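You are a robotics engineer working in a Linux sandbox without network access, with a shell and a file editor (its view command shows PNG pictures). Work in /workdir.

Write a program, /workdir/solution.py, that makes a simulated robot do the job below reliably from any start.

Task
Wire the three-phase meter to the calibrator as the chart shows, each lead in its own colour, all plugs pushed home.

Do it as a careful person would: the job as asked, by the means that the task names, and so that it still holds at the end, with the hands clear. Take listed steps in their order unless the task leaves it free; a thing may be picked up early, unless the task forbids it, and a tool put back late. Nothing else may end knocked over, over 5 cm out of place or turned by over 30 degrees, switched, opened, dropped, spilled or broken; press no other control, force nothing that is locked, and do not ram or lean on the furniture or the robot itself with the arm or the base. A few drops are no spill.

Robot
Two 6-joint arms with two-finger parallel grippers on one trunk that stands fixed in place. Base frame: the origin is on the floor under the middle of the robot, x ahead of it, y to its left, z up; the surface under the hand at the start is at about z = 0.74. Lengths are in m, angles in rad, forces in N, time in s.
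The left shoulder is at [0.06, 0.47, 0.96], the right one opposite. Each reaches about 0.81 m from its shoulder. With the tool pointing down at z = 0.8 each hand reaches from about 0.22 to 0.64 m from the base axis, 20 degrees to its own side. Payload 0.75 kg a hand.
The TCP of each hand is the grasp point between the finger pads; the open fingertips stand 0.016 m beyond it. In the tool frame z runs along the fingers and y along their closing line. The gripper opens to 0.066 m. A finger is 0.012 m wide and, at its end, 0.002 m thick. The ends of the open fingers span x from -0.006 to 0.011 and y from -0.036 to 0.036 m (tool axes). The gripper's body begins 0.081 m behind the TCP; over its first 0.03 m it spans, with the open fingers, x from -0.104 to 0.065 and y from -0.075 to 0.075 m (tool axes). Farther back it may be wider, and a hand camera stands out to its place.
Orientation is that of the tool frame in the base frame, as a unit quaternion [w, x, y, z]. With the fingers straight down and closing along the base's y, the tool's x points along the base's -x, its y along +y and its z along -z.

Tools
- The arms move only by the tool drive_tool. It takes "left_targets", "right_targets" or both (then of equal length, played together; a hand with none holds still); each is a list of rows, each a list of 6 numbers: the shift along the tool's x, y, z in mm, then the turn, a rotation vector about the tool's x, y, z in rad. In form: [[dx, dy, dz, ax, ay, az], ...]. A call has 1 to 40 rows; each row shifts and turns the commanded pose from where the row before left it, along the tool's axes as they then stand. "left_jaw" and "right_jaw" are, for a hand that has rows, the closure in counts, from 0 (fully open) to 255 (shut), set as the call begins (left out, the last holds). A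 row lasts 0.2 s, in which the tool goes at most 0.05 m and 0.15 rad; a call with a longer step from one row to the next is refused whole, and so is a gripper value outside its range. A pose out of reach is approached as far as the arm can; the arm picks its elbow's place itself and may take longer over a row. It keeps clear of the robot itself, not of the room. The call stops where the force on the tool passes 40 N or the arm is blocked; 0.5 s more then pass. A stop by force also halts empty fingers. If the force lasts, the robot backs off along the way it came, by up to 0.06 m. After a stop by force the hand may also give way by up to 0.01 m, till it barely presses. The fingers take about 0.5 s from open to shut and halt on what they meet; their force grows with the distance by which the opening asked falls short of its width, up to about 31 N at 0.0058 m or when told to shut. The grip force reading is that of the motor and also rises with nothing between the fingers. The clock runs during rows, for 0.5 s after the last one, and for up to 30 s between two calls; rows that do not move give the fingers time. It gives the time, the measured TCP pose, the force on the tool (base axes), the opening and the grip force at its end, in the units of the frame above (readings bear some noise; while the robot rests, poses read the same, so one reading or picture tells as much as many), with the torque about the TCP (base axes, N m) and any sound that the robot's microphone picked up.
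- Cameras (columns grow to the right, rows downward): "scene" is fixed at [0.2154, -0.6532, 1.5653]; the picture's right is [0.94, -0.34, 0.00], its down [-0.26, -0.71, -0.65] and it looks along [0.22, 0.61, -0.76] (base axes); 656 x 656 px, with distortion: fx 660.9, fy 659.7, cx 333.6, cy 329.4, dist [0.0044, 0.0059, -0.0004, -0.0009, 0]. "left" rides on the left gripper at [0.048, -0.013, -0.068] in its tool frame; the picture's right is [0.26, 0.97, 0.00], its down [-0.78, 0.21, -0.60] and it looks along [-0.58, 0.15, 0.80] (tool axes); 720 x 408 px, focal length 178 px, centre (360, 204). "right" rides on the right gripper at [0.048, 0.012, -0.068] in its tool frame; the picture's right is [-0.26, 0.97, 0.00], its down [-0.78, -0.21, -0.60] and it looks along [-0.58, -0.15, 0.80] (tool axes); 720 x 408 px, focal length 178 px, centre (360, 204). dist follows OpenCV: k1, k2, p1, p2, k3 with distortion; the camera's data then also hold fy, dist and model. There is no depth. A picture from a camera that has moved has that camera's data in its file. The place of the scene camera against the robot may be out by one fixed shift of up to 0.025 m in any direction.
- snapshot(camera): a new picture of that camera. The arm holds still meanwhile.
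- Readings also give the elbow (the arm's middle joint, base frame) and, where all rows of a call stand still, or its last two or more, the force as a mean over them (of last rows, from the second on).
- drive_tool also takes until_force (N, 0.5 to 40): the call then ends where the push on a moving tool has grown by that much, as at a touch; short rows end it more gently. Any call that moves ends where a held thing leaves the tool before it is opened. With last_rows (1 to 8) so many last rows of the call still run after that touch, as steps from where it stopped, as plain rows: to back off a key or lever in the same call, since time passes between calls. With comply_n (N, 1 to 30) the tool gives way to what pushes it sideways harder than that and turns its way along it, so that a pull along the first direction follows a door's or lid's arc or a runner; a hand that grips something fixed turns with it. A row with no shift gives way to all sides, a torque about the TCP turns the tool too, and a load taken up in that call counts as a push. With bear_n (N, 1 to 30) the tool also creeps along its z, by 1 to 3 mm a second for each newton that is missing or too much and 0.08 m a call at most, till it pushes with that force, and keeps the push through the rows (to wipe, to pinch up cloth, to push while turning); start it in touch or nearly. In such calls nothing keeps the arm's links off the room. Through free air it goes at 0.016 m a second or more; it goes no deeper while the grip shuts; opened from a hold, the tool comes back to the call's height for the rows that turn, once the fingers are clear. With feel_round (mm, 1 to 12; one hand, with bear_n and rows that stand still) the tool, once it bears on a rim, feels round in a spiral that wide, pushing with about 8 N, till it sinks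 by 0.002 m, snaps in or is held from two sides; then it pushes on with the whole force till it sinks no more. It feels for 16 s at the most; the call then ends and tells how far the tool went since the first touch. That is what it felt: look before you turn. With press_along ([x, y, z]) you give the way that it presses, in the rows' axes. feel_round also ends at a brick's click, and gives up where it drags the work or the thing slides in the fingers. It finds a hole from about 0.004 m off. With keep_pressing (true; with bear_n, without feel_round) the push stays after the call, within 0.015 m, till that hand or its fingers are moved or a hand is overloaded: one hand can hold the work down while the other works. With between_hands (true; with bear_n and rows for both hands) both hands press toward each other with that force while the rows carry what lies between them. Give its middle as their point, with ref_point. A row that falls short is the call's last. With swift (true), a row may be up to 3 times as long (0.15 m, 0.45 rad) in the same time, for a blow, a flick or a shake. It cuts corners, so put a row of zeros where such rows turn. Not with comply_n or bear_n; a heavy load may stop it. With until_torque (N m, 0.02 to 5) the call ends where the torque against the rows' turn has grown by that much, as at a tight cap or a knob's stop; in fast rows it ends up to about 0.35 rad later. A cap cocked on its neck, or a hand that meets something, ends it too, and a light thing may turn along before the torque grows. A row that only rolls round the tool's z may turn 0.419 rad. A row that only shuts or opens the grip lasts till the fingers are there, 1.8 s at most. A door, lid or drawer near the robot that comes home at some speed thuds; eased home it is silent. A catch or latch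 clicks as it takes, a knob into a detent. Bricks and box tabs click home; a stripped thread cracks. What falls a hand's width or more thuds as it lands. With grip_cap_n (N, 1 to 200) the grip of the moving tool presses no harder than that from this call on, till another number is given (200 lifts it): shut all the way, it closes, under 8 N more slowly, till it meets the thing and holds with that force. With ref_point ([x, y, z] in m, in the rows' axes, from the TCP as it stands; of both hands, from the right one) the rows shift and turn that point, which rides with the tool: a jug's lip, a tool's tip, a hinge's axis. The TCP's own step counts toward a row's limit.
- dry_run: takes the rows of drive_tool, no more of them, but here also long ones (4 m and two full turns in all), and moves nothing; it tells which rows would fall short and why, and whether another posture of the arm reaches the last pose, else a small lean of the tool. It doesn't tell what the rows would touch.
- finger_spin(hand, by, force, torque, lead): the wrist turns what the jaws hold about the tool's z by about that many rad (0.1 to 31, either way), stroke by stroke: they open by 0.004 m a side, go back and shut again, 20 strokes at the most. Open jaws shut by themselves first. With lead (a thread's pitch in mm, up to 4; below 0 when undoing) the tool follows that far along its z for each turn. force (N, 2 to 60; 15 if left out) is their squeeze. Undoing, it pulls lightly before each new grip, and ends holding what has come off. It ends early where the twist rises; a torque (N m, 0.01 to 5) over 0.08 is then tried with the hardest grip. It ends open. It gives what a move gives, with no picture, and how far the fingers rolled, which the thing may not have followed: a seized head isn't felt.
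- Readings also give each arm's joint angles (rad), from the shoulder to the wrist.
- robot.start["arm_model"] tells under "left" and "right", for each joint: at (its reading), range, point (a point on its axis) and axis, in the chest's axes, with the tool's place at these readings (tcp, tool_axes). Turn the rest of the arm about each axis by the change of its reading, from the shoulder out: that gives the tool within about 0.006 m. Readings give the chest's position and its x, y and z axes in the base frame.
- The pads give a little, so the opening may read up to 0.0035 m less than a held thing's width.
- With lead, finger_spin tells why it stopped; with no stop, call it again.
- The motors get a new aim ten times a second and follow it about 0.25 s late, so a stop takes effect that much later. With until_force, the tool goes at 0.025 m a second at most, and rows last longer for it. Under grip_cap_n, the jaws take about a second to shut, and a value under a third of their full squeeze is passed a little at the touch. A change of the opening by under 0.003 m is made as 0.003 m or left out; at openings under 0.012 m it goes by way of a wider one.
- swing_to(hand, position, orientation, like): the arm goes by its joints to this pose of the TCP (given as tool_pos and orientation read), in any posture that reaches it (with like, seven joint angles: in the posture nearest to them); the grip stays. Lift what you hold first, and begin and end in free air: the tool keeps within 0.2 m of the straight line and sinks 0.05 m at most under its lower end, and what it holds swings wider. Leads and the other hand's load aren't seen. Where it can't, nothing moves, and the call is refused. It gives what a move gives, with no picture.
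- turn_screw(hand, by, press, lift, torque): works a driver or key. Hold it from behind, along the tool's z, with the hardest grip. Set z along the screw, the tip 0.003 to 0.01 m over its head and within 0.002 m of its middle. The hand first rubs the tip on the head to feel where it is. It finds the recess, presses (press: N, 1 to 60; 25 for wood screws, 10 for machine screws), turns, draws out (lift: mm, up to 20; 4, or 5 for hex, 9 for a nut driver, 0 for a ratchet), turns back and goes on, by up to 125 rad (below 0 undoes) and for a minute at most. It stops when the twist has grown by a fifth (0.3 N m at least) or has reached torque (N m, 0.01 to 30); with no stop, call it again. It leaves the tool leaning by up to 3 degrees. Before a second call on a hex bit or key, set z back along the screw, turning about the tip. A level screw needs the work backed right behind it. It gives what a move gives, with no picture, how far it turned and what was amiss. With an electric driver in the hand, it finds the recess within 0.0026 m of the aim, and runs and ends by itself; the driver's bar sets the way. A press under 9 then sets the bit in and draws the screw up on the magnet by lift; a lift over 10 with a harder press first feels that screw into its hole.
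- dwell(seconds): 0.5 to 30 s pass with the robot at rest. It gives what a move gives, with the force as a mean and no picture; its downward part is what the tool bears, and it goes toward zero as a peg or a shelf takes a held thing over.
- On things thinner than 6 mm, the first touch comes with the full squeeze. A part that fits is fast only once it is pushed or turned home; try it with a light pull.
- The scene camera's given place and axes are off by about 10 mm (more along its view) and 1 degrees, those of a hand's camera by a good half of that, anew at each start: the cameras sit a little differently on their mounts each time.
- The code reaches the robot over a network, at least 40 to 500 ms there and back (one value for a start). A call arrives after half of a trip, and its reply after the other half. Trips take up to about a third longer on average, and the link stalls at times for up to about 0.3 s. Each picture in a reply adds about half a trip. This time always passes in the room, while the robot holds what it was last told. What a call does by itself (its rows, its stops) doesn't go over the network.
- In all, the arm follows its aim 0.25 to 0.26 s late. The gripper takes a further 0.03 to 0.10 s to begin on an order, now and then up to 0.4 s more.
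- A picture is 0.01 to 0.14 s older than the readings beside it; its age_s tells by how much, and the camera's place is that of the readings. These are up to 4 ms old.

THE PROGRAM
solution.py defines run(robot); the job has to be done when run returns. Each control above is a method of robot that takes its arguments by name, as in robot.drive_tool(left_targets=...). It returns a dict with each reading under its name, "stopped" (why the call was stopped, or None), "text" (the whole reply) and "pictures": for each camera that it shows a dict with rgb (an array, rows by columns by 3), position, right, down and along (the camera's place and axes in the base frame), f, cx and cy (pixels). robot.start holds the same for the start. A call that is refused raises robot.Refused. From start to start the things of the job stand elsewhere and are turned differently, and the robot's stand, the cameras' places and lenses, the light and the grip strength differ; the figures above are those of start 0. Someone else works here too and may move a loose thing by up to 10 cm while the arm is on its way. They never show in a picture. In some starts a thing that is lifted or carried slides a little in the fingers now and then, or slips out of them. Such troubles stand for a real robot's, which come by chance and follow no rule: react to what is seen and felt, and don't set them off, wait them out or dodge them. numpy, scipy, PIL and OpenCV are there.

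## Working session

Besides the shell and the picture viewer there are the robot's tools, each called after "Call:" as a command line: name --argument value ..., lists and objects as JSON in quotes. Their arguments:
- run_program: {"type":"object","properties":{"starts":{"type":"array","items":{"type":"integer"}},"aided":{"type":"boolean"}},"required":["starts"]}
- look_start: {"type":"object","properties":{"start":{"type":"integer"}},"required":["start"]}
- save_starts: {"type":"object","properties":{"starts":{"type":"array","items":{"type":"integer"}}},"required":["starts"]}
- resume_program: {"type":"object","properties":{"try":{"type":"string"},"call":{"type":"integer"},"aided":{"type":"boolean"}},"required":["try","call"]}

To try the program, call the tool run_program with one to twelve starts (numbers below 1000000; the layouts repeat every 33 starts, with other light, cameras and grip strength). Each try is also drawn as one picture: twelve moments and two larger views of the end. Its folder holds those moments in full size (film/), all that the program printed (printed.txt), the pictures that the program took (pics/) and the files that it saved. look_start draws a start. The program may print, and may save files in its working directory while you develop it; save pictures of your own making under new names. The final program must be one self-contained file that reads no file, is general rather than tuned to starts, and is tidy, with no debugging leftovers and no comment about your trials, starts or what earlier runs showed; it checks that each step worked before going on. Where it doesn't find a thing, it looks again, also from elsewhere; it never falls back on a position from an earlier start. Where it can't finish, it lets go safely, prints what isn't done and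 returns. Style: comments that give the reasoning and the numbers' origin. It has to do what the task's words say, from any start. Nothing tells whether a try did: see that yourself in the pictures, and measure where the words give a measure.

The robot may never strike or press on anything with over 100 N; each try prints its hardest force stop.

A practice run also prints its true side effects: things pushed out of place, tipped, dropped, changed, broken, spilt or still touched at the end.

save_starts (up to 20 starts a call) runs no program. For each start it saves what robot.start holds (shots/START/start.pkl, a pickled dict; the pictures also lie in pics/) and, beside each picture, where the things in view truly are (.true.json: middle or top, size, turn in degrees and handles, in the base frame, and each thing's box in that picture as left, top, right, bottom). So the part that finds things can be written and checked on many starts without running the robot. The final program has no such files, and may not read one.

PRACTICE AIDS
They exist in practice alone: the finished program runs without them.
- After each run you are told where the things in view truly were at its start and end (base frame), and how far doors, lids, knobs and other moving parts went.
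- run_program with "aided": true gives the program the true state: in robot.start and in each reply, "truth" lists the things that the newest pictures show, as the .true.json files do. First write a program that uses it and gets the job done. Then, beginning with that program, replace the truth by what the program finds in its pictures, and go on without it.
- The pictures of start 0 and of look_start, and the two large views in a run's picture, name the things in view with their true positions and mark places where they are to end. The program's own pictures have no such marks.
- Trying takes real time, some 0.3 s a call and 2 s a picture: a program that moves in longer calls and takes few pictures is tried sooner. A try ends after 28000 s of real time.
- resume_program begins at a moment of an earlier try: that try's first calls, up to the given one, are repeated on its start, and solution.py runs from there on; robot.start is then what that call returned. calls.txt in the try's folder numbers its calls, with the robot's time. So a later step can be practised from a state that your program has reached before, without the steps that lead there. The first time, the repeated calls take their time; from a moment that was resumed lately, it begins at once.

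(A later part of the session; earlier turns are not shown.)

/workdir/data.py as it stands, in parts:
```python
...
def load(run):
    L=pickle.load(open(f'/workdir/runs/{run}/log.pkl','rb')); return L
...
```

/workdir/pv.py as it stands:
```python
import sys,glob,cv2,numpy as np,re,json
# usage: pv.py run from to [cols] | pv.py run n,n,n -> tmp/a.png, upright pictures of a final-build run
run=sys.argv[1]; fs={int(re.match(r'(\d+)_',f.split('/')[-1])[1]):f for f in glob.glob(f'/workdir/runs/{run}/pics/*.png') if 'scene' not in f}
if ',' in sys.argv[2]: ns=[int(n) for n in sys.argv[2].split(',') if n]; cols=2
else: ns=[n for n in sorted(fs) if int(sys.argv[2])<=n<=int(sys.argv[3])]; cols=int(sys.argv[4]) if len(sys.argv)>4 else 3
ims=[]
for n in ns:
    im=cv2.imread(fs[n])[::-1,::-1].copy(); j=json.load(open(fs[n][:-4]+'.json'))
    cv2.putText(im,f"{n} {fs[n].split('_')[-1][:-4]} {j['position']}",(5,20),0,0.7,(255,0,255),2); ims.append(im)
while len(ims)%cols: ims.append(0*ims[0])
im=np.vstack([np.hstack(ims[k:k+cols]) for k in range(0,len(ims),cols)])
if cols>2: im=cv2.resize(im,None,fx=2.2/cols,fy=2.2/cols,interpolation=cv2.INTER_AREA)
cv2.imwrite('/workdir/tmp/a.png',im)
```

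View /workdir/tmp/whites_042.png

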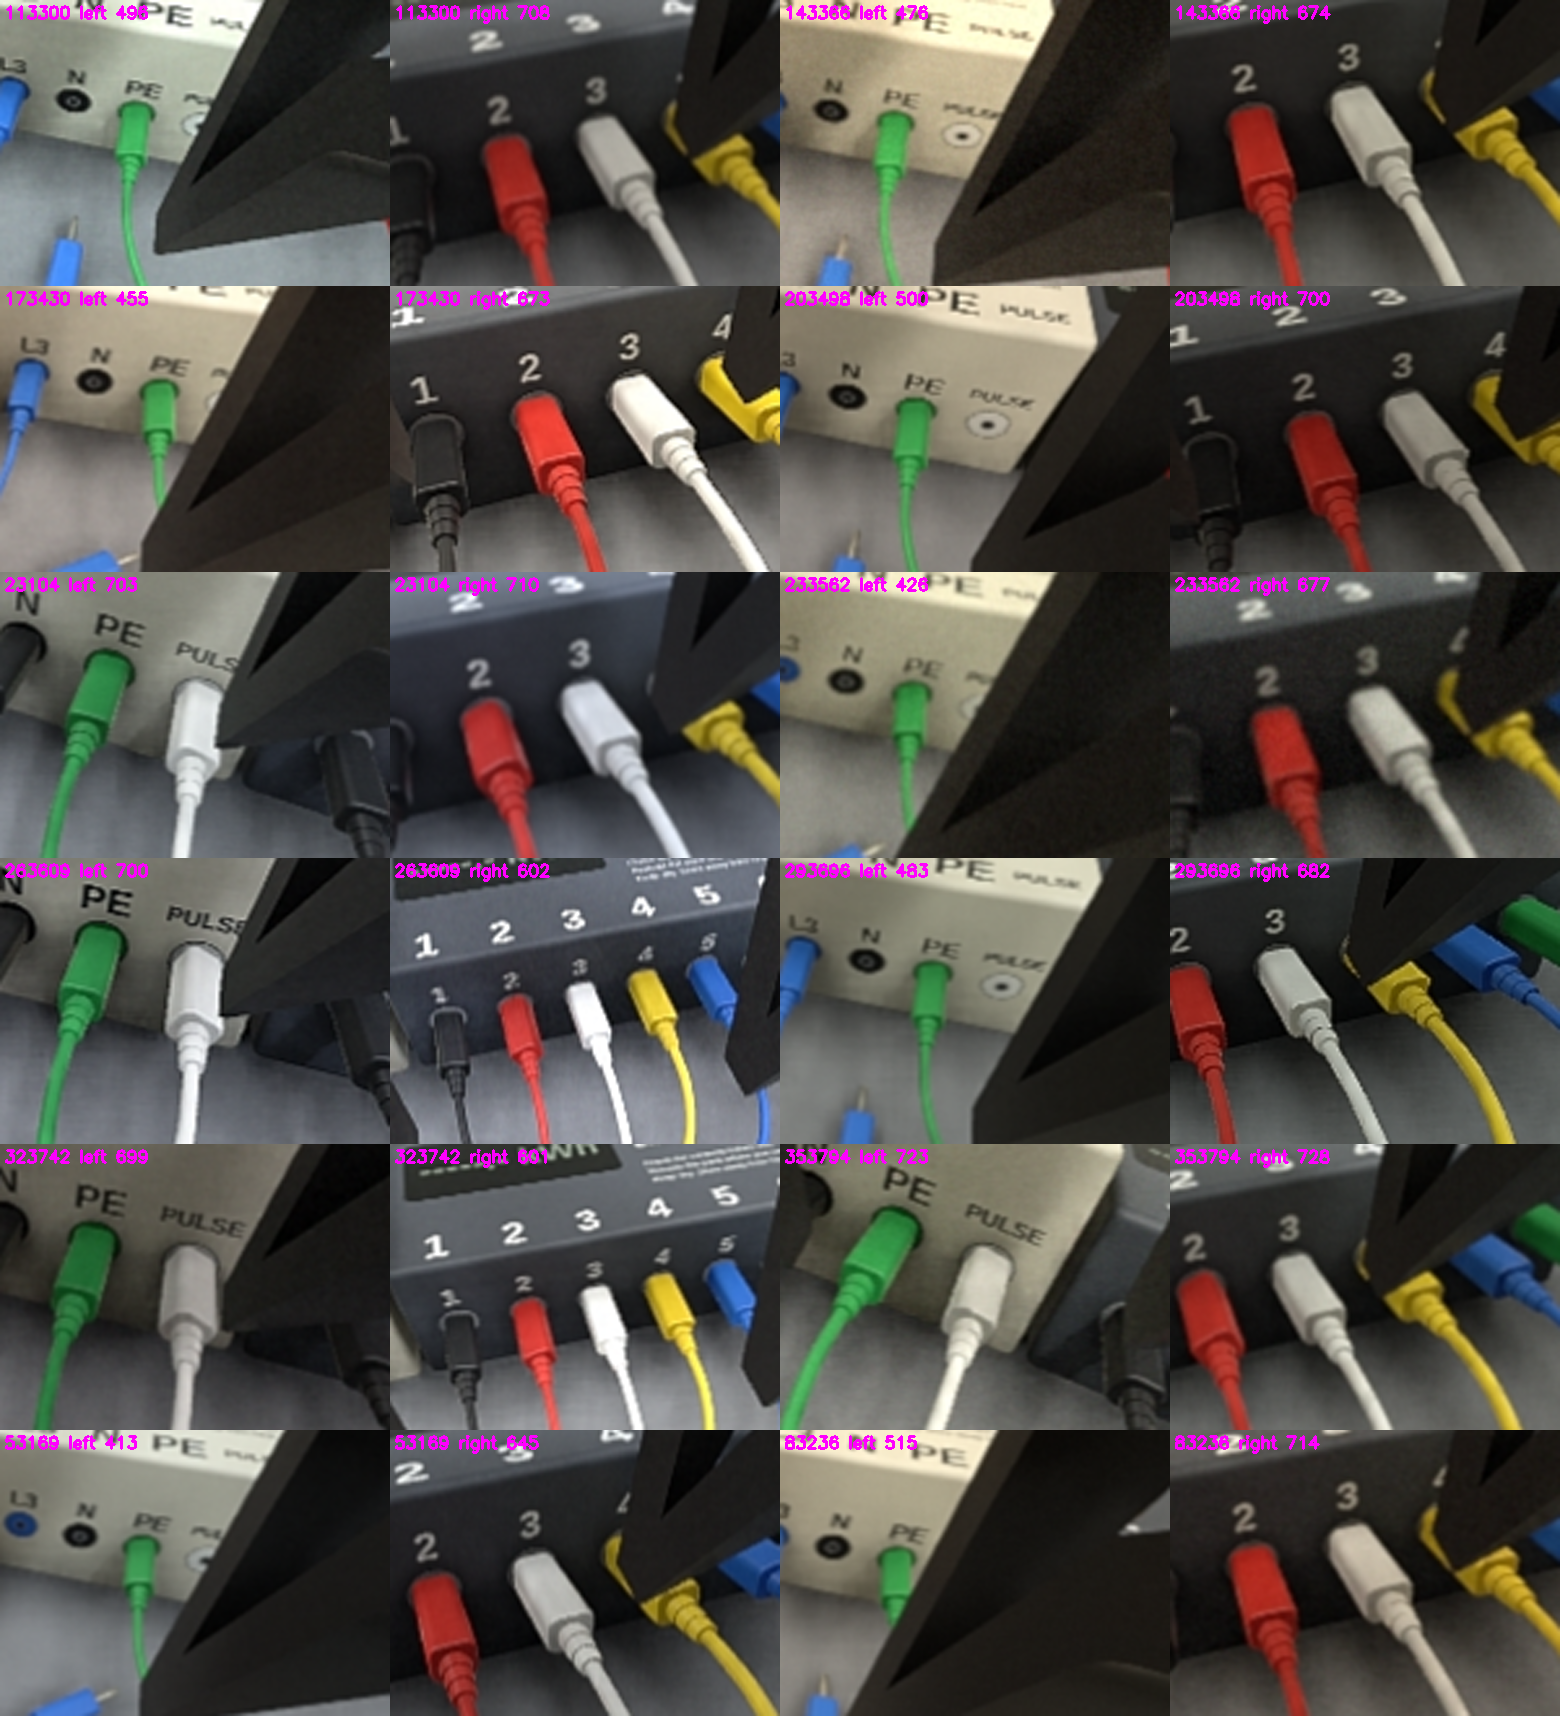

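View /workdir/tmp/blue.png

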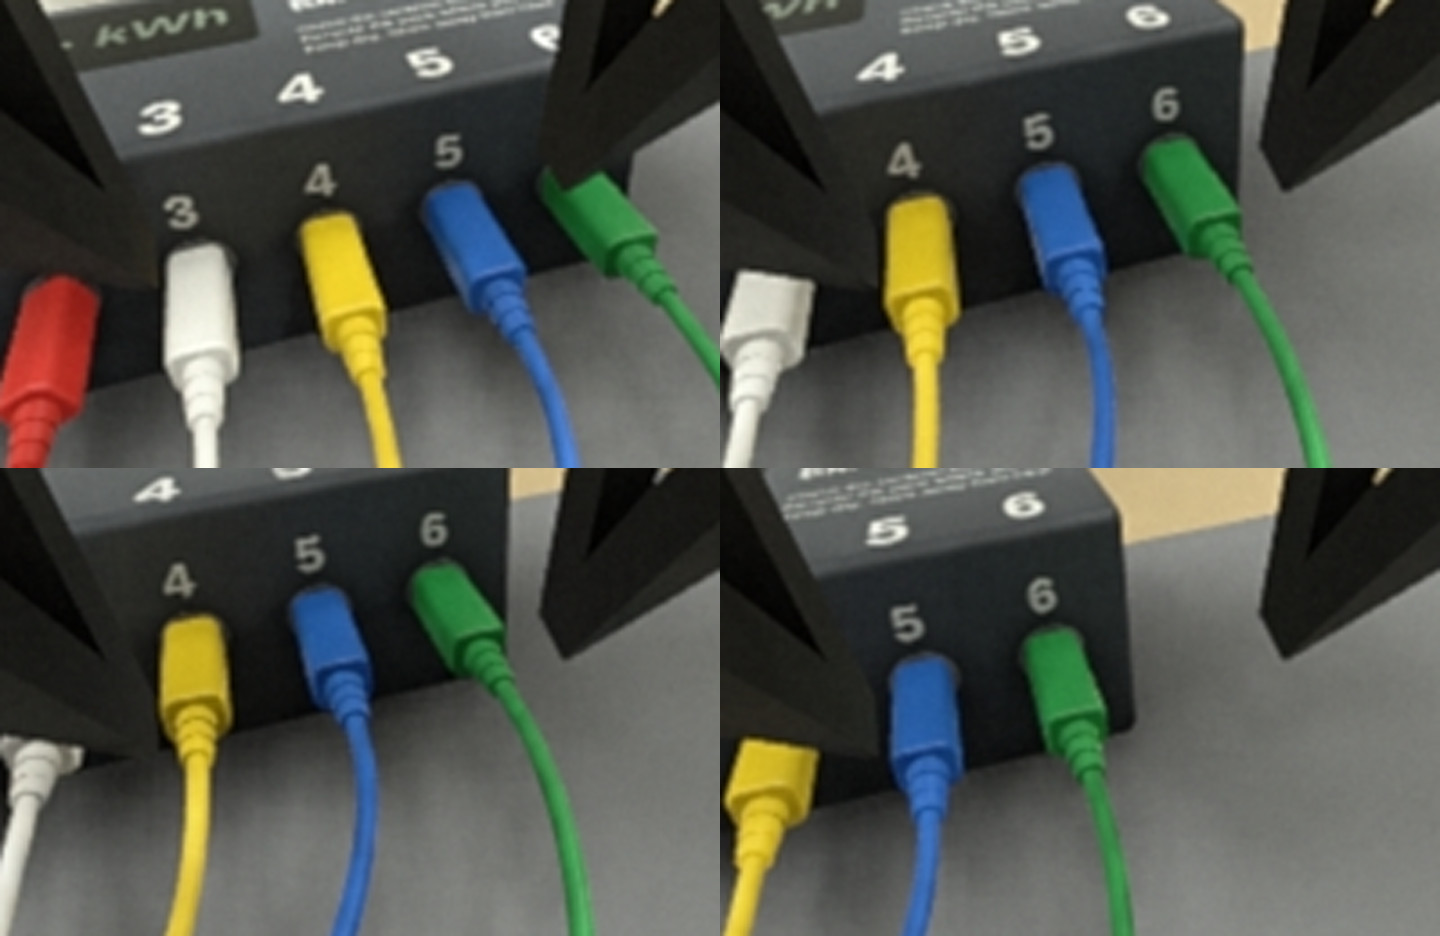

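```bash
cd /workdir && cat > tmp/whites.py <<'E'
import sys,glob,cv2,numpy as np,re,json
run=sys.argv[1]
shift=lambda s:{0:0,1:.05,2:-.05,3:-.05,4:.05,5:.1,6:-.05,7:0,8:.05,9:.1,10:-.05,11:0,12:.1}.get(s%33, -.05 if (13<=s%33<=23 and s%33%2) else 0)
rows=[]
for d in sorted(glob.glob(f'runs/{run}_start*')):
    s=int(d.split('start')[1])
    fs=sorted((int(re.match(r'(\d+)_',f.split('/')[-1])[1]),f) for f in glob.glob(d+'/pics/*.png') if 'scene' not in f)
    tiles=[]
    for y in (-0.046,-0.160):
        P=np.array([0.515,y+shift(s),0.784])
        best=None
        for n,f in fs[-16:]:
            j=json.load(open(f[:-4]+'.json'))
            v=P-np.array(j['position'])
            z=v@np.array(j['along']); u=j['cx']+j['f']*(v@np.array(j['right']))/z; w=j['cy']+j['f']*(v@np.array(j['down']))/z
            sc=abs(u-(345 if 'left' in f else 375))+200*z
            if best is None or sc<best[0]: best=(sc,n,f,u,w)
        _,n,f,u,w=best
        im=cv2.imread(f); c=cv2.getRectSubPix(im,(150,110),(float(u),float(w)))[::-1,::-1]
        c=cv2.resize(c,None,fx=2.6,fy=2.6,interpolation=cv2.INTER_CUBIC)
        cv2.putText(c,f'{s} {n}/{fs[-1][0]}',(4,18),0,0.55,(255,0,255),2); tiles.append(c)
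    rows.append(np.hstack(tiles))
if len(rows)%2: rows.append(0*rows[0])
cv2.imwrite(f'tmp/whites_{run}.png',np.vstack([np.hstack(rows[k:k+2]) for k in range(0,len(rows),2)]))
E
python tmp/whites.py 042; for d in runs/042_*; do echo $d $(grep -c . $d/calls.txt) $(grep -ci -E 'thud|slip|leaves' $d/calls.txt) $(cat $d/printed.txt | tr '\n' '|'); done; head -5 runs/042_start353794/calls.txt
```

```text
runs/042_start113300 667 0 all twelve plugs are home|
runs/042_start143366 635 0 all twelve plugs are home|
runs/042_start173430 634 0 all twelve plugs are home|
runs/042_start203498 660 0 all twelve plugs are home|
runs/042_start23104 669 0 all twelve plugs are home|
runs/042_start233562 638 0 all twelve plugs are home|
runs/042_start263609 659 0 all twelve plugs are home|
runs/042_start293696 645 0 all twelve plugs are home|
runs/042_start323742 658 0 all twelve plugs are home|
runs/042_start353794 688 0 all twelve plugs are home|
runs/042_start53169 608 0 all twelve plugs are home|
runs/042_start83236 672 0 the left camera's views of the sockets don't agree|all twelve plugs are home|
1 2.9 s drive_tool
2 5.1 s drive_tool
3 5.3 s snapshot
4 7.0 s drive_tool
5 7.1 s snapshot
```

View /workdir/tmp/whites_042.png

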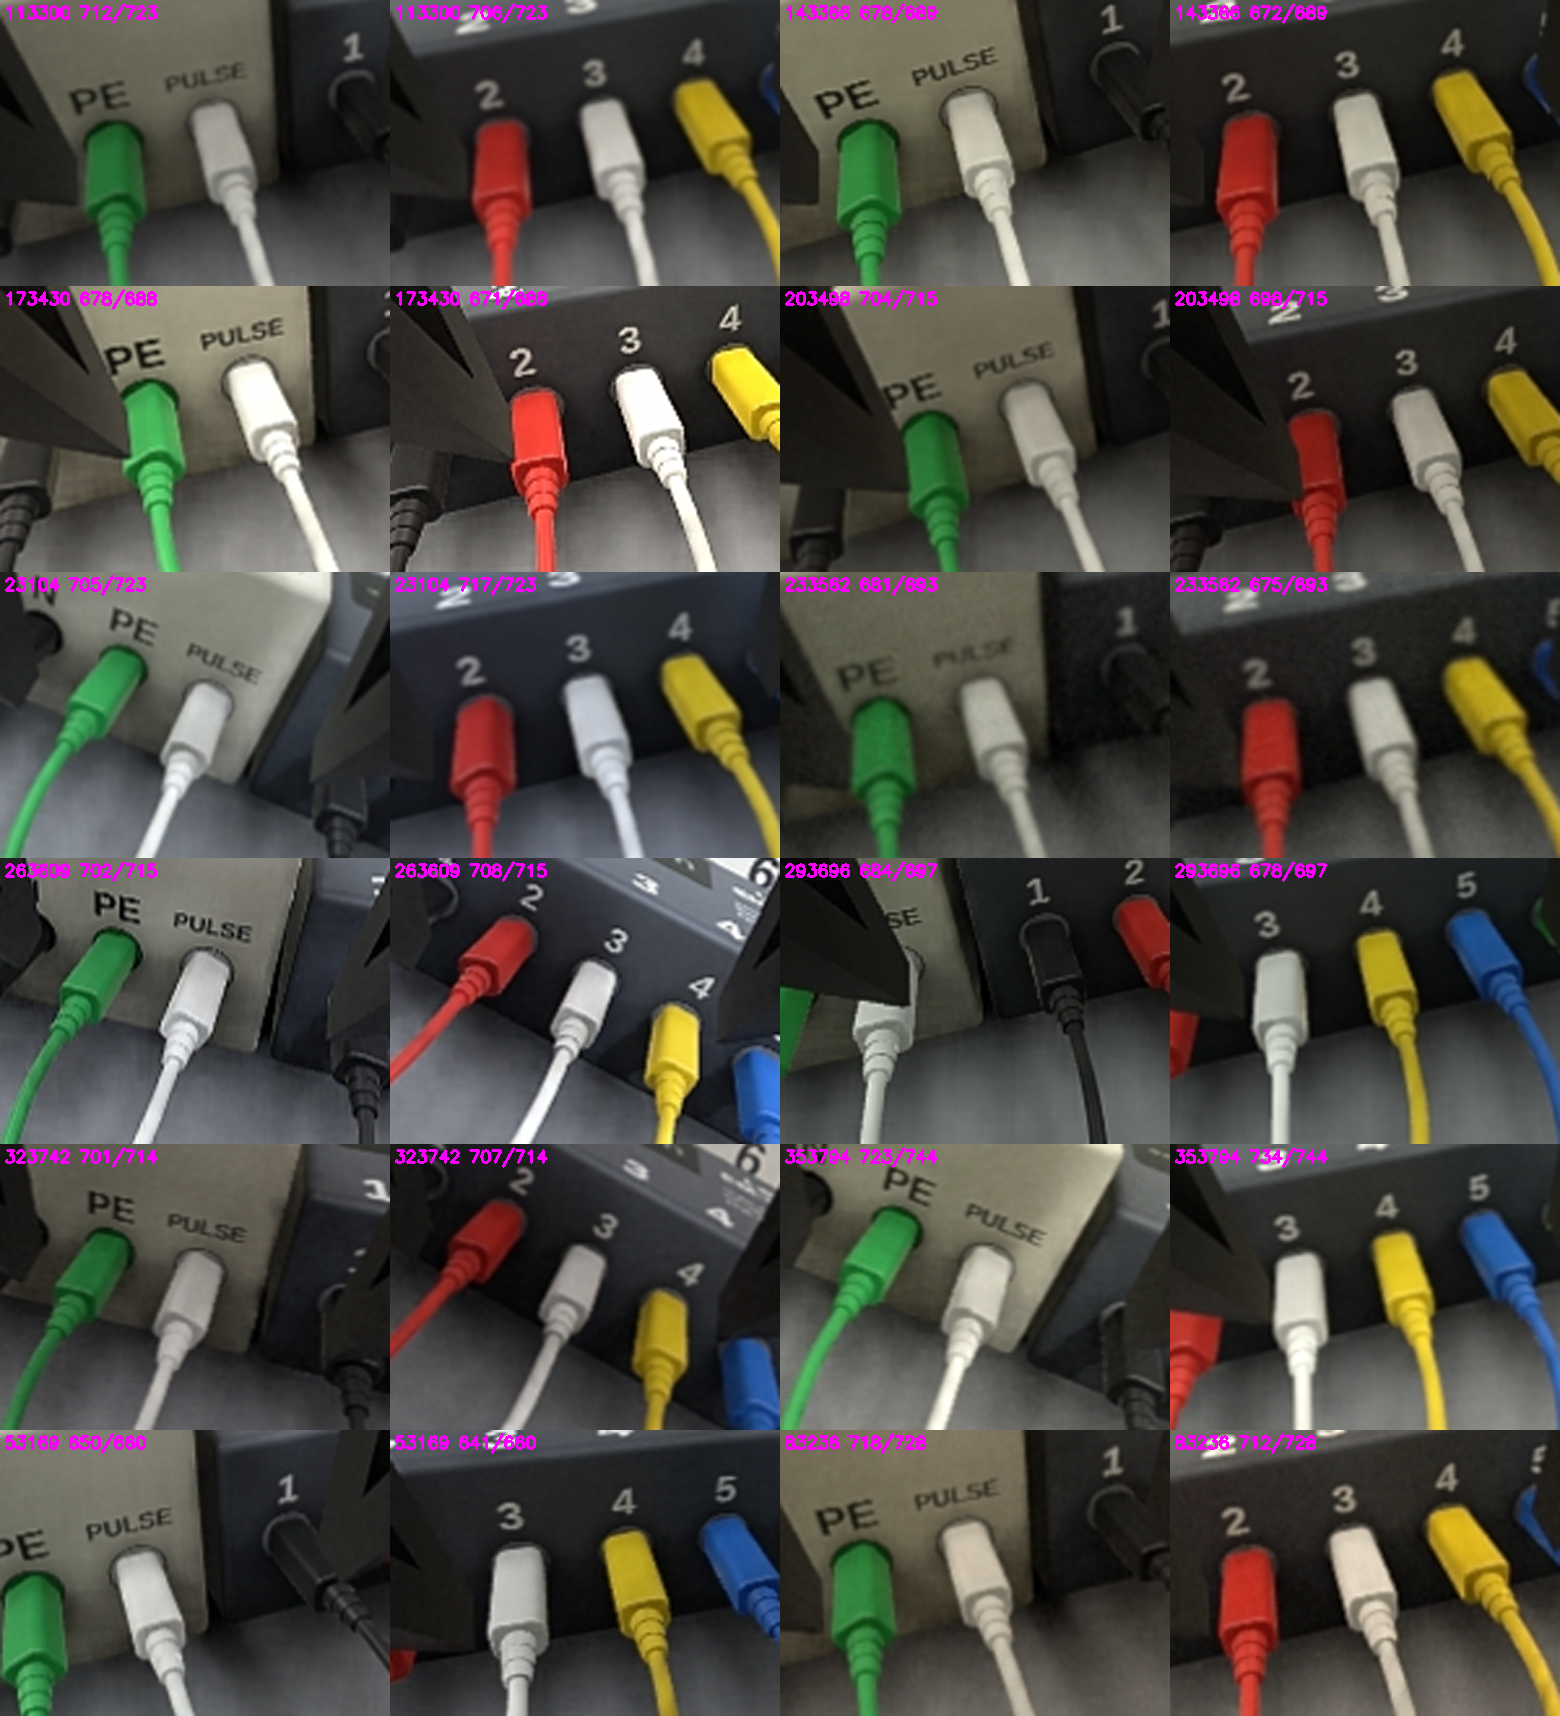

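```bash
cd /workdir && python pv.py 042_start293696 684,686,688,690 2>/dev/null || (ls runs/042_start293696/pics | grep png | tail -10); grep -n "print(" solution.py; grep -n -i -E "start [0-9]|trial|run [0-9]|earlier run|tried|debug|truth|open\(|pickle|imwrite|imread" solution.py
```

```text
1714:                print(trouble)
1729:            print(trouble)
1778:            print(f"not done: the {colour} lead's plug isn't home in the {UNITS[unit]}")
1780:            print("all twelve plugs are home")
1788:        print(f"stopped: {error!r}")
985:    which the first picture hardly shows: such poses are tried along its line of sight."""
1758:        """The whole job; what fails is tried again in up to two more rounds."""
```

```bash
cd /workdir && sed -n 1,480p solution.py
```

```text
"""Wires the three-phase meter to the calibrator as the chart shows.

The arms' readings are up to 25 mm off, while a socket only takes a pin that is within 2 mm of it.
So each arm first calibrates itself, with its hand camera, on the socket rings and on its own
fingertips. Then the chart is read. Lead by lead, each plug is found, taken from above, brought to
its socket and pushed harder and harder, till it is heard to snap home and is seen to be there.
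A plug that only one arm reaches, for a socket that only the other does, is handed over on the mat.

The places of things and the wiring come from the pictures; only sizes are built in. Lengths are in
m and angles in rad unless said otherwise, and a pose is a 4 x 4 matrix in the robot's base frame.
"""

import copy
import itertools

import cv2
import numpy as np
from scipy.optimize import least_squares, linear_sum_assignment
from scipy.spatial import ConvexHull
from scipy.spatial.transform import Rotation

MM = 0.001
HANDS = ("left", "right")
SIDE = {"left": 1, "right": -1}
UP = np.array([0.0, 0.0, 1.0])
OPEN = 66 * MM      # the gripper's widest gap


class Trouble(Exception):
    """A step that didn't work out."""


# ------------------------------------------------------------------ geometry

def turn(vector):
    return Rotation.from_rotvec(vector).as_matrix()


def turn_of(matrix):
    return Rotation.from_matrix(matrix).as_rotvec()


def frame(position=(0, 0, 0), axes=np.eye(3)):
    T = np.eye(4)
    T[:3, :3], T[:3, 3] = axes, position
    return T


def inverse(T):
    return frame(-T[:3, :3].T @ T[:3, 3], T[:3, :3].T)


def nudge(T, d):
    """T shifted by d[:3] and turned by d[3:], both in its own axes."""
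    return T @ frame(d[:3], turn(d[3:]))


def between(A, B, share):
    """The pose that lies this share of the way from A to B."""
    swing = turn(share * turn_of(B[:3, :3] @ A[:3, :3].T))
    return frame(A[:3, 3] + share * (B - A)[:3, 3], swing @ A[:3, :3])


def apply(T, points):
    return np.asarray(points) @ T[:3, :3].T + T[:3, 3]


def box(*spans):
    """The corners of a box, or the points of a grid, from their x, y and z in mm."""
    return MM * np.array(list(itertools.product(*spans)), float)


def apart(A, B):
    return np.linalg.norm(A[:3, 3] - B[:3, 3])


def askew(A, B):
    return np.linalg.norm(turn_of(A[:3, :3].T @ B[:3, :3]))


def heading(T):
    return np.arctan2(T[1, 0], T[0, 0])


def first(entry):
    return entry[0]


def solve(misfit, spread, x=None, rounds=10, doubt=3.0):
    """Least squares for unknowns that are expected within about spread of zero.

    misfit is in units of its noise; beyond doubt a measurement loses its say (Cauchy weights)."""
    spread = np.asarray(spread, float)
    x = np.zeros(len(spread)) if x is None else np.array(x, float)
    for _ in range(rounds):
        r = misfit(x)
        J = np.array([(misfit(x + 1e-3 * d) - r) / 1e-3 for d in np.diag(spread)])
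        weighted = J / (1 + (r / doubt) ** 2)
        step = -np.linalg.solve(weighted @ J.T + np.eye(len(x)), weighted @ r + x / spread)
        x += step * spread
        if np.abs(step).max() < 0.01:
            break
    return x


# ---------------------------------------------------------------- the fingers
# Tool axes, y counted from the finger's face; fitted to the fingers' outlines in the hand cameras.

WEDGE = MM * np.array([[-1.8, 0.13, 15.6], [8.55, 0.13, 16.1], [-2, 1.5, 15.6], [6.9, 1.5, 16.1],
                       [-16.75, 4.2, -27], [20.5, 4.2, -27], [-13, 20.9, -27], [16.55, 20.9, -27]])
KNUCKLE = np.vstack([WEDGE[4:], MM * np.array(
    [[x, y, z] for x, z in ((24, -42), (29, -48), (29.5, -54), (25, -59), (21, -62), (-28, -62))
     for y in (3, 22.5)])])
CARRIAGE = box((-29, 21), (0, 24), (-58, -90))


def finger_solids(gap, parts=(WEDGE, KNUCKLE, CARRIAGE)):
    """The corners of both fingers' convex parts at a gap, in tool axes."""
    return [(part + [0, gap / 2, 0]) * [1, side, 1] for side in (1, -1) for part in parts]


def crosses(planes, origin, points):
    """Whether the line of sight from origin to each point passes through a convex solid."""
    along = (points - origin) @ planes[:, :3].T
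    along = np.where(np.abs(along) < 1e-12, 1e-12, along)
    t = -(planes[:, :3] @ origin + planes[:, 3]) / along
    enter = np.maximum(np.where(along < 0, t, 0).max(-1), 0)
    return enter < np.minimum(np.where(along > 0, t, 1).min(-1), 1)


def faces(solid):
    """The planes that bound a convex solid, as rows of outward normal and offset."""
    return np.unique(ConvexHull(solid).equations.round(7), axis=0)


# ------------------------------------------------------------------- pictures

def sample(image, uv):
    """Bilinear samples of an image at any array of pixel positions."""
    flat = np.clip(np.nan_to_num(uv.reshape(-1, 2)), -5000, 5000).astype(np.float32)
    padded = np.vstack([flat, np.zeros((512 - len(flat) % 512, 2), np.float32)])
    out = cv2.remap(image, padded.reshape(-1, 512, 2), None, cv2.INTER_LINEAR,
                    borderMode=cv2.BORDER_REPLICATE)
    return out.reshape((-1,) + image.shape[2:])[:len(flat)].reshape(uv.shape[:-1] + image.shape[2:])


def find_edges(image, uv, normal, reach):
    """Along each normal, how many pixels off the image rises most steeply, and by how much."""
    s = np.arange(-reach - 1.5, reach + 1.51, 0.5)
    line = uv[:, None] + s[None, :, None] * normal[:, None]
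    across = (normal[:, ::-1] * [1, -1])[:, None]
    profile = sum(sample(image, line + k * across) for k in (-1, 0, 1)) / 3
    rise, s = profile[:, 4:] - profile[:, :-4], s[2:-2]
    k = np.clip(np.argmax(rise * np.exp(-0.5 * (s / (1.2 * reach)) ** 2), 1), 1, len(s) - 2)
    a, b, c = (rise[np.arange(len(k)), k + d] for d in (-1, 0, 1))
    return s[k] + 0.5 * np.clip(0.5 * (a - c) / np.minimum(a - 2 * b + c, -1e-6), -1, 1), b


def roundness(image, valid, patterns):
    """For each pattern of concentric circles (radius, weight), how well the edges round each
    pixel follow it, up to 1. Edge directions go in as doubled angles, so that dark on light
    and light on dark count alike."""
    image = cv2.GaussianBlur(image, (0, 0), 0.7)
    gx, gy = (cv2.Sobel(image, cv2.CV_32F, *d) / 8 for d in ((1, 0), (0, 1)))
    weight = valid / ((gx * gx + gy * gy).sum(2) + 15)      # 15 keeps the grain from counting
    cos2, sin2 = (gx * gx - gy * gy).sum(2) * weight, 2 * (gx * gy).sum(2) * weight
    dy, dx = np.mgrid[-16:17, -16:17]
    r, phi = np.hypot(dx, dy), np.arctan2(dy, dx)
    scores = []
    for pattern in patterns:
        circles = [np.exp(-0.5 * ((r - radius) / 0.8) ** 2) * (r > 0) for radius, _ in pattern]
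        kernel = sum(share * circle / circle.sum() for circle, (_, share) in zip(circles, pattern))
        scores.append(cv2.filter2D(cos2, -1, kernel * np.cos(2 * phi))
                      + cv2.filter2D(sin2, -1, kernel * np.sin(2 * phi)))
    return np.array(scores)


def peak(score):
    """Row and column of the highest score, to a fraction of a cell."""
    i, j = np.unravel_index(np.argmax(score), score.shape)
    if not (0 < i < score.shape[0] - 1 and 0 < j < score.shape[1] - 1):
        return None
    return np.array([k + 0.5 * (a - c) / min(a - 2 * b + c, -1e-9)
                     for k, (a, b, c) in ((i, score[i - 1:i + 2, j]), (j, score[i, j - 1:j + 2]))])


class Shot:
    """A hand camera's picture, with the joint angles and the finger gap that it was taken at."""

    def __init__(self, picture, arm, joints):
        self.rgb = picture["rgb"].astype(np.float32)
        self.f = picture["f"]
        self.middle = np.array([picture["cx"], picture["cy"]]) - 0.5
        self.arm, self.joints, self.gap = arm, joints, arm.gap
        self.screens = [faces(solid) for solid in finger_solids(self.gap)]
        self.locate()

    def locate(self):
        """Places the picture by what is now known of its arm's errors."""
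        self.hand, self.mount = self.arm.pose(self.joints), self.arm.mount()

    @property
    def camera(self):
        return self.hand @ self.mount

    def pixels(self, points, camera=None):
        q = apply(inverse(self.camera if camera is None else camera), points)
        return self.middle + self.f * q[..., :2] / np.maximum(q[..., 2:], 1e-4)

    def rays(self, uv):
        d = (np.asarray(uv) - self.middle) / self.f
        return np.concatenate([d, np.ones(d.shape[:-1] + (1,))], -1) @ self.camera[:3, :3].T

    def inside(self, uv):
        return ((uv > 3) & (uv < np.array(self.rgb.shape[1::-1]) - 4)).all(-1)

    def behind(self, solids):
        """The same picture, with these convex solids known to hide things as the fingers do."""
        shot = copy.copy(self)
        shot.screens = self.screens + [faces(apply(inverse(self.hand), solid)) for solid in solids]
        return shot

    def visible(self, points, margin=0.0):
        """Points in the picture that no finger or other screen, grown by margin, hides."""
        local = apply(inverse(self.hand), points)
        seen = self.inside(self.pixels(points))
        for planes in self.screens:
            seen &= ~crosses(planes - [0, 0, 0, margin], self.mount[:3, 3], local)
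        return seen

    def outline(self, solids, spacing):
        """Points on the outline of a union of convex solids, their outward normals in the
        picture, and the solid and the two corners that each comes from."""
        hulls = []
        for solid in solids:
            uv = self.pixels(solid)
            order = cv2.convexHull(uv.astype(np.float32), returnPoints=False)[:, 0]
            edge = uv[np.roll(order, -1)] - uv[order]
            length = np.maximum(np.linalg.norm(edge, axis=1), 1e-9)
            normal = edge[:, ::-1] * [1, -1] / length[:, None]
            normal *= np.sign(((uv[order] - uv.mean(0)) * normal).sum(1))[:, None]
            hulls.append((order, uv[order], length, normal))
        found = []
        for k, (solid, (order, _, length, normal)) in enumerate(zip(solids, hulls)):
            way = np.r_[0, np.cumsum(length)]
            at = np.arange(spacing / 2, way[-1], spacing)
            e = np.searchsorted(way, at) - 1
            t = ((at - way[e]) / length[e])[:, None]
            i, j = order[e], np.roll(order, -1)[e]
            points = solid[i] * (1 - t) + solid[j] * t
            beside = self.pixels(points) + normal[e]
            free = np.ones(len(at), bool)
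            for other, (_, corners, _, normals) in enumerate(hulls):
                if other != k:
                    free &= (beside @ normals.T - (corners * normals).sum(1)).max(1) > 0
            found.append(np.c_[points, normal[e], np.full(len(at), k), i, j][free])
        found = np.vstack(found)
        return found[:, :3], found[:, 3:5], found[:, 5:].astype(int)


def find_fingers(arm, shots):
    """Sets the camera's place on the hand from the outline of the dark fingertips, and returns
    the misfit of that outline, in pixels, as a function of the camera's pose on the hand."""
    # The 80 added keeps edges among the fingers' own dark tones from counting like their outline.
    images = [np.log(shot.rgb.mean(2) + 80) for shot in shots]

    def tips(shot):
        shot.locate()
        solids = [apply(shot.hand, s) for s in finger_solids(shot.gap, [WEDGE])]
        points, normal, source = shot.outline(solids, 4)
        keep = (source[:, 1:].min(1) < 4) & shot.inside(shot.pixels(points))
        return apply(inverse(shot.hand), points[keep]), normal[keep]

    def refined(shift):
        """From a shift of the mount: the share of the outline that fits, the errors, the misfit."""
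        def misfit(mount):
            return np.concatenate([((shot.pixels(points, mount) - uv) * normal).sum(1)
                                   for shot, points, normal, uv in seen])

        arm.errors[12:] = np.r_[arm.nominal[:3, :3].T @ shift, 0, 0, 0]
        for reach in (6, 4, 2, 2):
            seen, count = [], 0
            for shot, image in zip(shots, images):
                points, normal = tips(shot)
                uv = shot.pixels(points, shot.mount)
                offset, rise = find_edges(image, uv, normal, reach)
                ok, count = rise > 0.09, count + len(rise)
                seen.append((shot, points[ok], normal[ok], (uv + offset[:, None] * normal)[ok]))
            arm.errors[12:] = solve(lambda d: misfit(nudge(arm.nominal, d)) / (reach / 2),
                                    arm.SPREAD[12:], arm.errors[12:], doubt=0.5)
        return (np.abs(misfit(arm.mount())) < 0.7).sum() / max(count, 1), arm.errors[12:].copy(), misfit

    # The mount is off by about 6 mm: try shifts of up to three times that.
    shifts = box(*[range(-18, 19, 2)] * 3)
    contrast = np.zeros(len(shifts))
    arm.errors[12:] = 0
    for shot, image in zip(shots, images):
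        points, normal = (a[::2] for a in tips(shot))
        uv = shot.pixels(points - shifts[:, None], arm.nominal)
        soft = cv2.GaussianBlur(image, (0, 0), 2)
        contrast += (sample(soft, uv + 3 * normal) - sample(soft, uv - 3 * normal)).mean(1)
    # The fingers are hollow, and a hollow's edge can pass for the outline: several shifts compete.
    fits = []
    for _ in range(6):
        shift = shifts[np.argmax(contrast)]
        contrast[np.linalg.norm(shifts - shift, axis=1) < 4.5 * MM] = -np.inf
        fits.append(refined(shift))
    share, arm.errors[12:], misfit = max(fits, key=first)
    if share < 0.75:    # before the dark meter, a part of the outline doesn't show
        raise Trouble(f"the {arm.name} camera doesn't show the fingertips clearly")
    return misfit


# ------------------------------------------------------------- arm kinematics

MOVING = [0, 1, 3, 4, 5, 6]     # the readings list seven joints; the third is fixed


class Chain:
    """Kinematics of one arm from robot.start["arm_model"]."""

    def __init__(self, model, chest):
        self.at = np.array(model["at"])[MOVING]
        self.limits = np.array(model["range"])[MOVING]
        self.points = apply(chest, np.array(model["point"])[MOVING])
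        axes = np.array(model["axis"])[MOVING] @ chest[:3, :3].T
        self.axes = axes / np.linalg.norm(axes, axis=1)[:, None]
        self.skew = np.array([np.cross(np.eye(3), axis) for axis in self.axes])
        self.tool = chest @ frame(model["tcp"], turn(turn_of(np.array(model["tool_axes"]).T)))

    def forward(self, q, jacobian=False):
        a = (q - self.at)[:, None, None]
        turns = np.eye(3) + np.sin(a) * self.skew + (1 - np.cos(a)) * self.skew @ self.skew
        R, t, axes, points = np.eye(3), np.zeros(3), [], []
        for axis, point, Q in zip(self.axes, self.points, turns):
            axes.append(R @ axis)
            points.append(R @ point + t)
            R, t = R @ Q, t + R @ (point - Q @ point)
        T = frame(t, R) @ self.tool
        if not jacobian:
            return T
        return T, np.vstack([np.cross(axes, T[:3, 3] - points).T, np.transpose(axes)])

    def joints(self, target, q):
        """The joint angles nearest to q that give this pose, and whether they truly do."""
        q = np.array(q, float)
        for _ in range(40):
            T, J = self.forward(q, True)
            error = np.r_[target[:3, 3] - T[:3, 3], turn_of(target[:3, :3] @ T[:3, :3].T)]
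            if np.abs(error).max() < 1e-5:
                return q, bool(((q > self.limits[:, 0]) & (q < self.limits[:, 1])).all())
            step = np.linalg.solve(J.T @ J + 1e-5 * np.eye(6), J.T @ error)
            q += step / max(1, np.abs(step).max() / 0.3)
        return q, False


class Arm:
    """One arm with its camera. All poses are true ones, in the room, unless called read."""

    # Expected sizes of what the readings don't tell, after the robot's description: the joints'
    # zeros, the place of the arm's foot, the place of the hand on its flange and the pose of the
    # camera on the hand.
    SPREAD = np.r_[0.02, 0.01, 0.01, [0.04] * 3, [5 * MM] * 3, [MM] * 3, [6 * MM] * 3, [0.009] * 3]
    # How far each joint's aim must lead before friction lets it move (rad, measured, rounded down).
    PLAY = np.array([4.5, 12, 6, 2, 2, 4]) * 1e-3
    # N m per rad that each joint falls short of its aim (measured).
    STIFFNESS = np.array([77.0, 230, 230, 55, 90, 30])

    def __init__(self, robot, name):
        self.robot, self.name, self.side = robot, name, SIDE[name]
        start = robot.start
        self.chain = Chain(start["arm_model"][name],
                           frame(start["chest position"], np.array(start["chest axes"]).T))
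        self.errors = np.zeros(len(self.SPREAD))
        self.sag = np.zeros(6)          # where the joints rest, friction aside, against their aim
        self.lead = np.zeros(6)         # to which side of its play each joint's aim stands, -1 to 1
        self.snapped = False            # whether a plug was heard to snap home,
        self.popped = False             # or to pop out again
        self.knocks = 0                 # how often a motion was stopped by something in the way
        self.take(start)
        self.aim, self.q_aim, self.q_rest = self.read, self.q, self.q
        self.nominal = inverse(self.read) @ camera_frame(start["pictures"][name])

    def listen(self, reply):
        sounds = reply["text"].partition("heard")[2]
        self.snapped |= "snap" in sounds
        self.popped |= "pop" in sounds

    def take(self, reply):
        """Takes over a reply's readings. The joint angles are refined on the finer read pose."""
        self.listen(reply)
        w, x, y, z = reply[self.name + "_orientation"]
        self.read = frame(reply[self.name + "_tool_pos"], Rotation.from_quat([x, y, z, w]).as_matrix())
        self.q = self.chain.joints(self.read, np.array(reply[self.name + "_joint angles"])[MOVING])[0]
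        self.gap = reply[self.name + "_grip_width"]
        self.force = np.array(reply.get(self.name + "_mean force", reply[self.name + "_wrist_force"]))

    def pose(self, q=None, errors=None):
        e = self.errors if errors is None else errors
        return frame(e[6:9]) @ self.chain.forward((self.q if q is None else q) + e[:6]) @ frame(e[9:12])

    def mount(self, errors=None):
        return nudge(self.nominal, (self.errors if errors is None else errors)[12:])

    def joints_for(self, pose, near=None):
        e = self.errors
        q, reached = self.chain.joints(frame(-e[6:9]) @ pose @ frame(-e[9:12]),
                                       (self.q if near is None else near) + e[:6])
        return q - e[:6], reached

    def ease(self, pose):
        """How freely the arm can move at a pose: 0.08 at best, 0 when stretched or out of reach."""
        q, reached = self.joints_for(pose, self.q_rest)
        if not reached or q[4] < 0:     # past the straight wrist it would have to flip over
            return 0.0
        J = self.chain.forward(q, True)[1] * np.repeat([1, 0.25], 3)[:, None]
        return np.linalg.svd(J, compute_uv=False)[-1]

    def look(self):
        reply = self.robot.snapshot(camera=self.name)
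        self.listen(reply)
        return self.shot(reply["pictures"][self.name])

    def shot(self, picture):
        """A picture, with the joint angles that its camera's read pose stands for."""
        q = self.chain.joints(camera_frame(picture) @ inverse(self.nominal), self.q)[0]
        return Shot(picture, self, q)

    def drive(self, aims, gap=None):
        """Leads the arm's aim through these joint angles, one row each, and sets the fingers."""
        jaw = {} if gap is None else {self.name + "_jaw": int(round(255 * (1 - gap / OPEN)))}
        rows = []
        for q in aims:
            goal = self.chain.forward(q)
            # A row may go 0.05 m and 0.15 rad at most.
            parts = 1 + int(max(apart(self.aim, goal) / 0.045, askew(self.aim, goal) / 0.135))
            for self.q_aim in np.linspace(self.q_aim, q, parts + 1)[1:]:
                step = inverse(self.aim) @ self.chain.forward(self.q_aim)
                rows.append(np.r_[step[:3, 3] / MM, turn_of(step[:3, :3])].tolist())
                self.aim = self.chain.forward(self.q_aim)
        for k in range(0, len(rows), 40):
            reply = self.robot.drive_tool(**{self.name + "_targets": rows[k:k + 40]}, **jaw)
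            self.take(reply)
            if reply["stopped"]:
                self.aim, self.q_aim = self.read, self.q     # a stop drops the rest of the aim
                self.knocks += "held thing" not in reply["stopped"]
                raise Trouble(f"the {self.name} arm was stopped: {reply['stopped']}")

    def plan(self, poses, stride):
        """Joint angles along straight lines through these poses, at most stride a row, and the aims
        that lead to them: each joint's aim leads by its play in the way that it turns."""
        path = [self.q]
        for pose in straight([self.pose(), *poses], stride):
            q, reached = self.joints_for(pose, path[-1])
            if not reached or np.abs(q - path[-1]).max() > 0.6:     # a jump means another posture
                raise Trouble(f"the {self.name} arm can't reach {pose[:3, 3].round(3)}")
            path.append(q)
        aims = []
        for before, q in zip(path, path[1:]):
            self.lead = np.clip(self.lead + (q - before) / 0.004, -1, 1)
            aims.append(q + self.lead * self.PLAY - self.sag)
        return path[1:], aims

    def move(self, *poses, gap=None, stride=30 * MM, learn=True):
        """Goes through these poses. In free air, where the joints come to rest teaches their sag
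        for the next move; it counts by under half, as the aim jitters by a millimetre."""
        path, aims = self.plan(poses, stride)
        self.drive(aims, gap)
        if learn:
            self.sag += 0.45 * (self.q - path[-1])

    def tow(self, *poses, stride):
        """Goes through these poses two rows at a time, and tells whether it got through. If the
        hand is held back, it returns along its way till what it pulls is slack again."""
        path, aims = self.plan(poses, stride)
        for k in range(0, len(aims), 2):
            self.drive(aims[k:k + 2])
            lag = apart(self.pose(path[k:k + 2][-1]), self.pose())
            if lag > 22 * MM or np.linalg.norm(self.force) > 13:      # about twice what friction makes
                self.drive(aims[max(k - 3, 0):k + 1][::-1])
```

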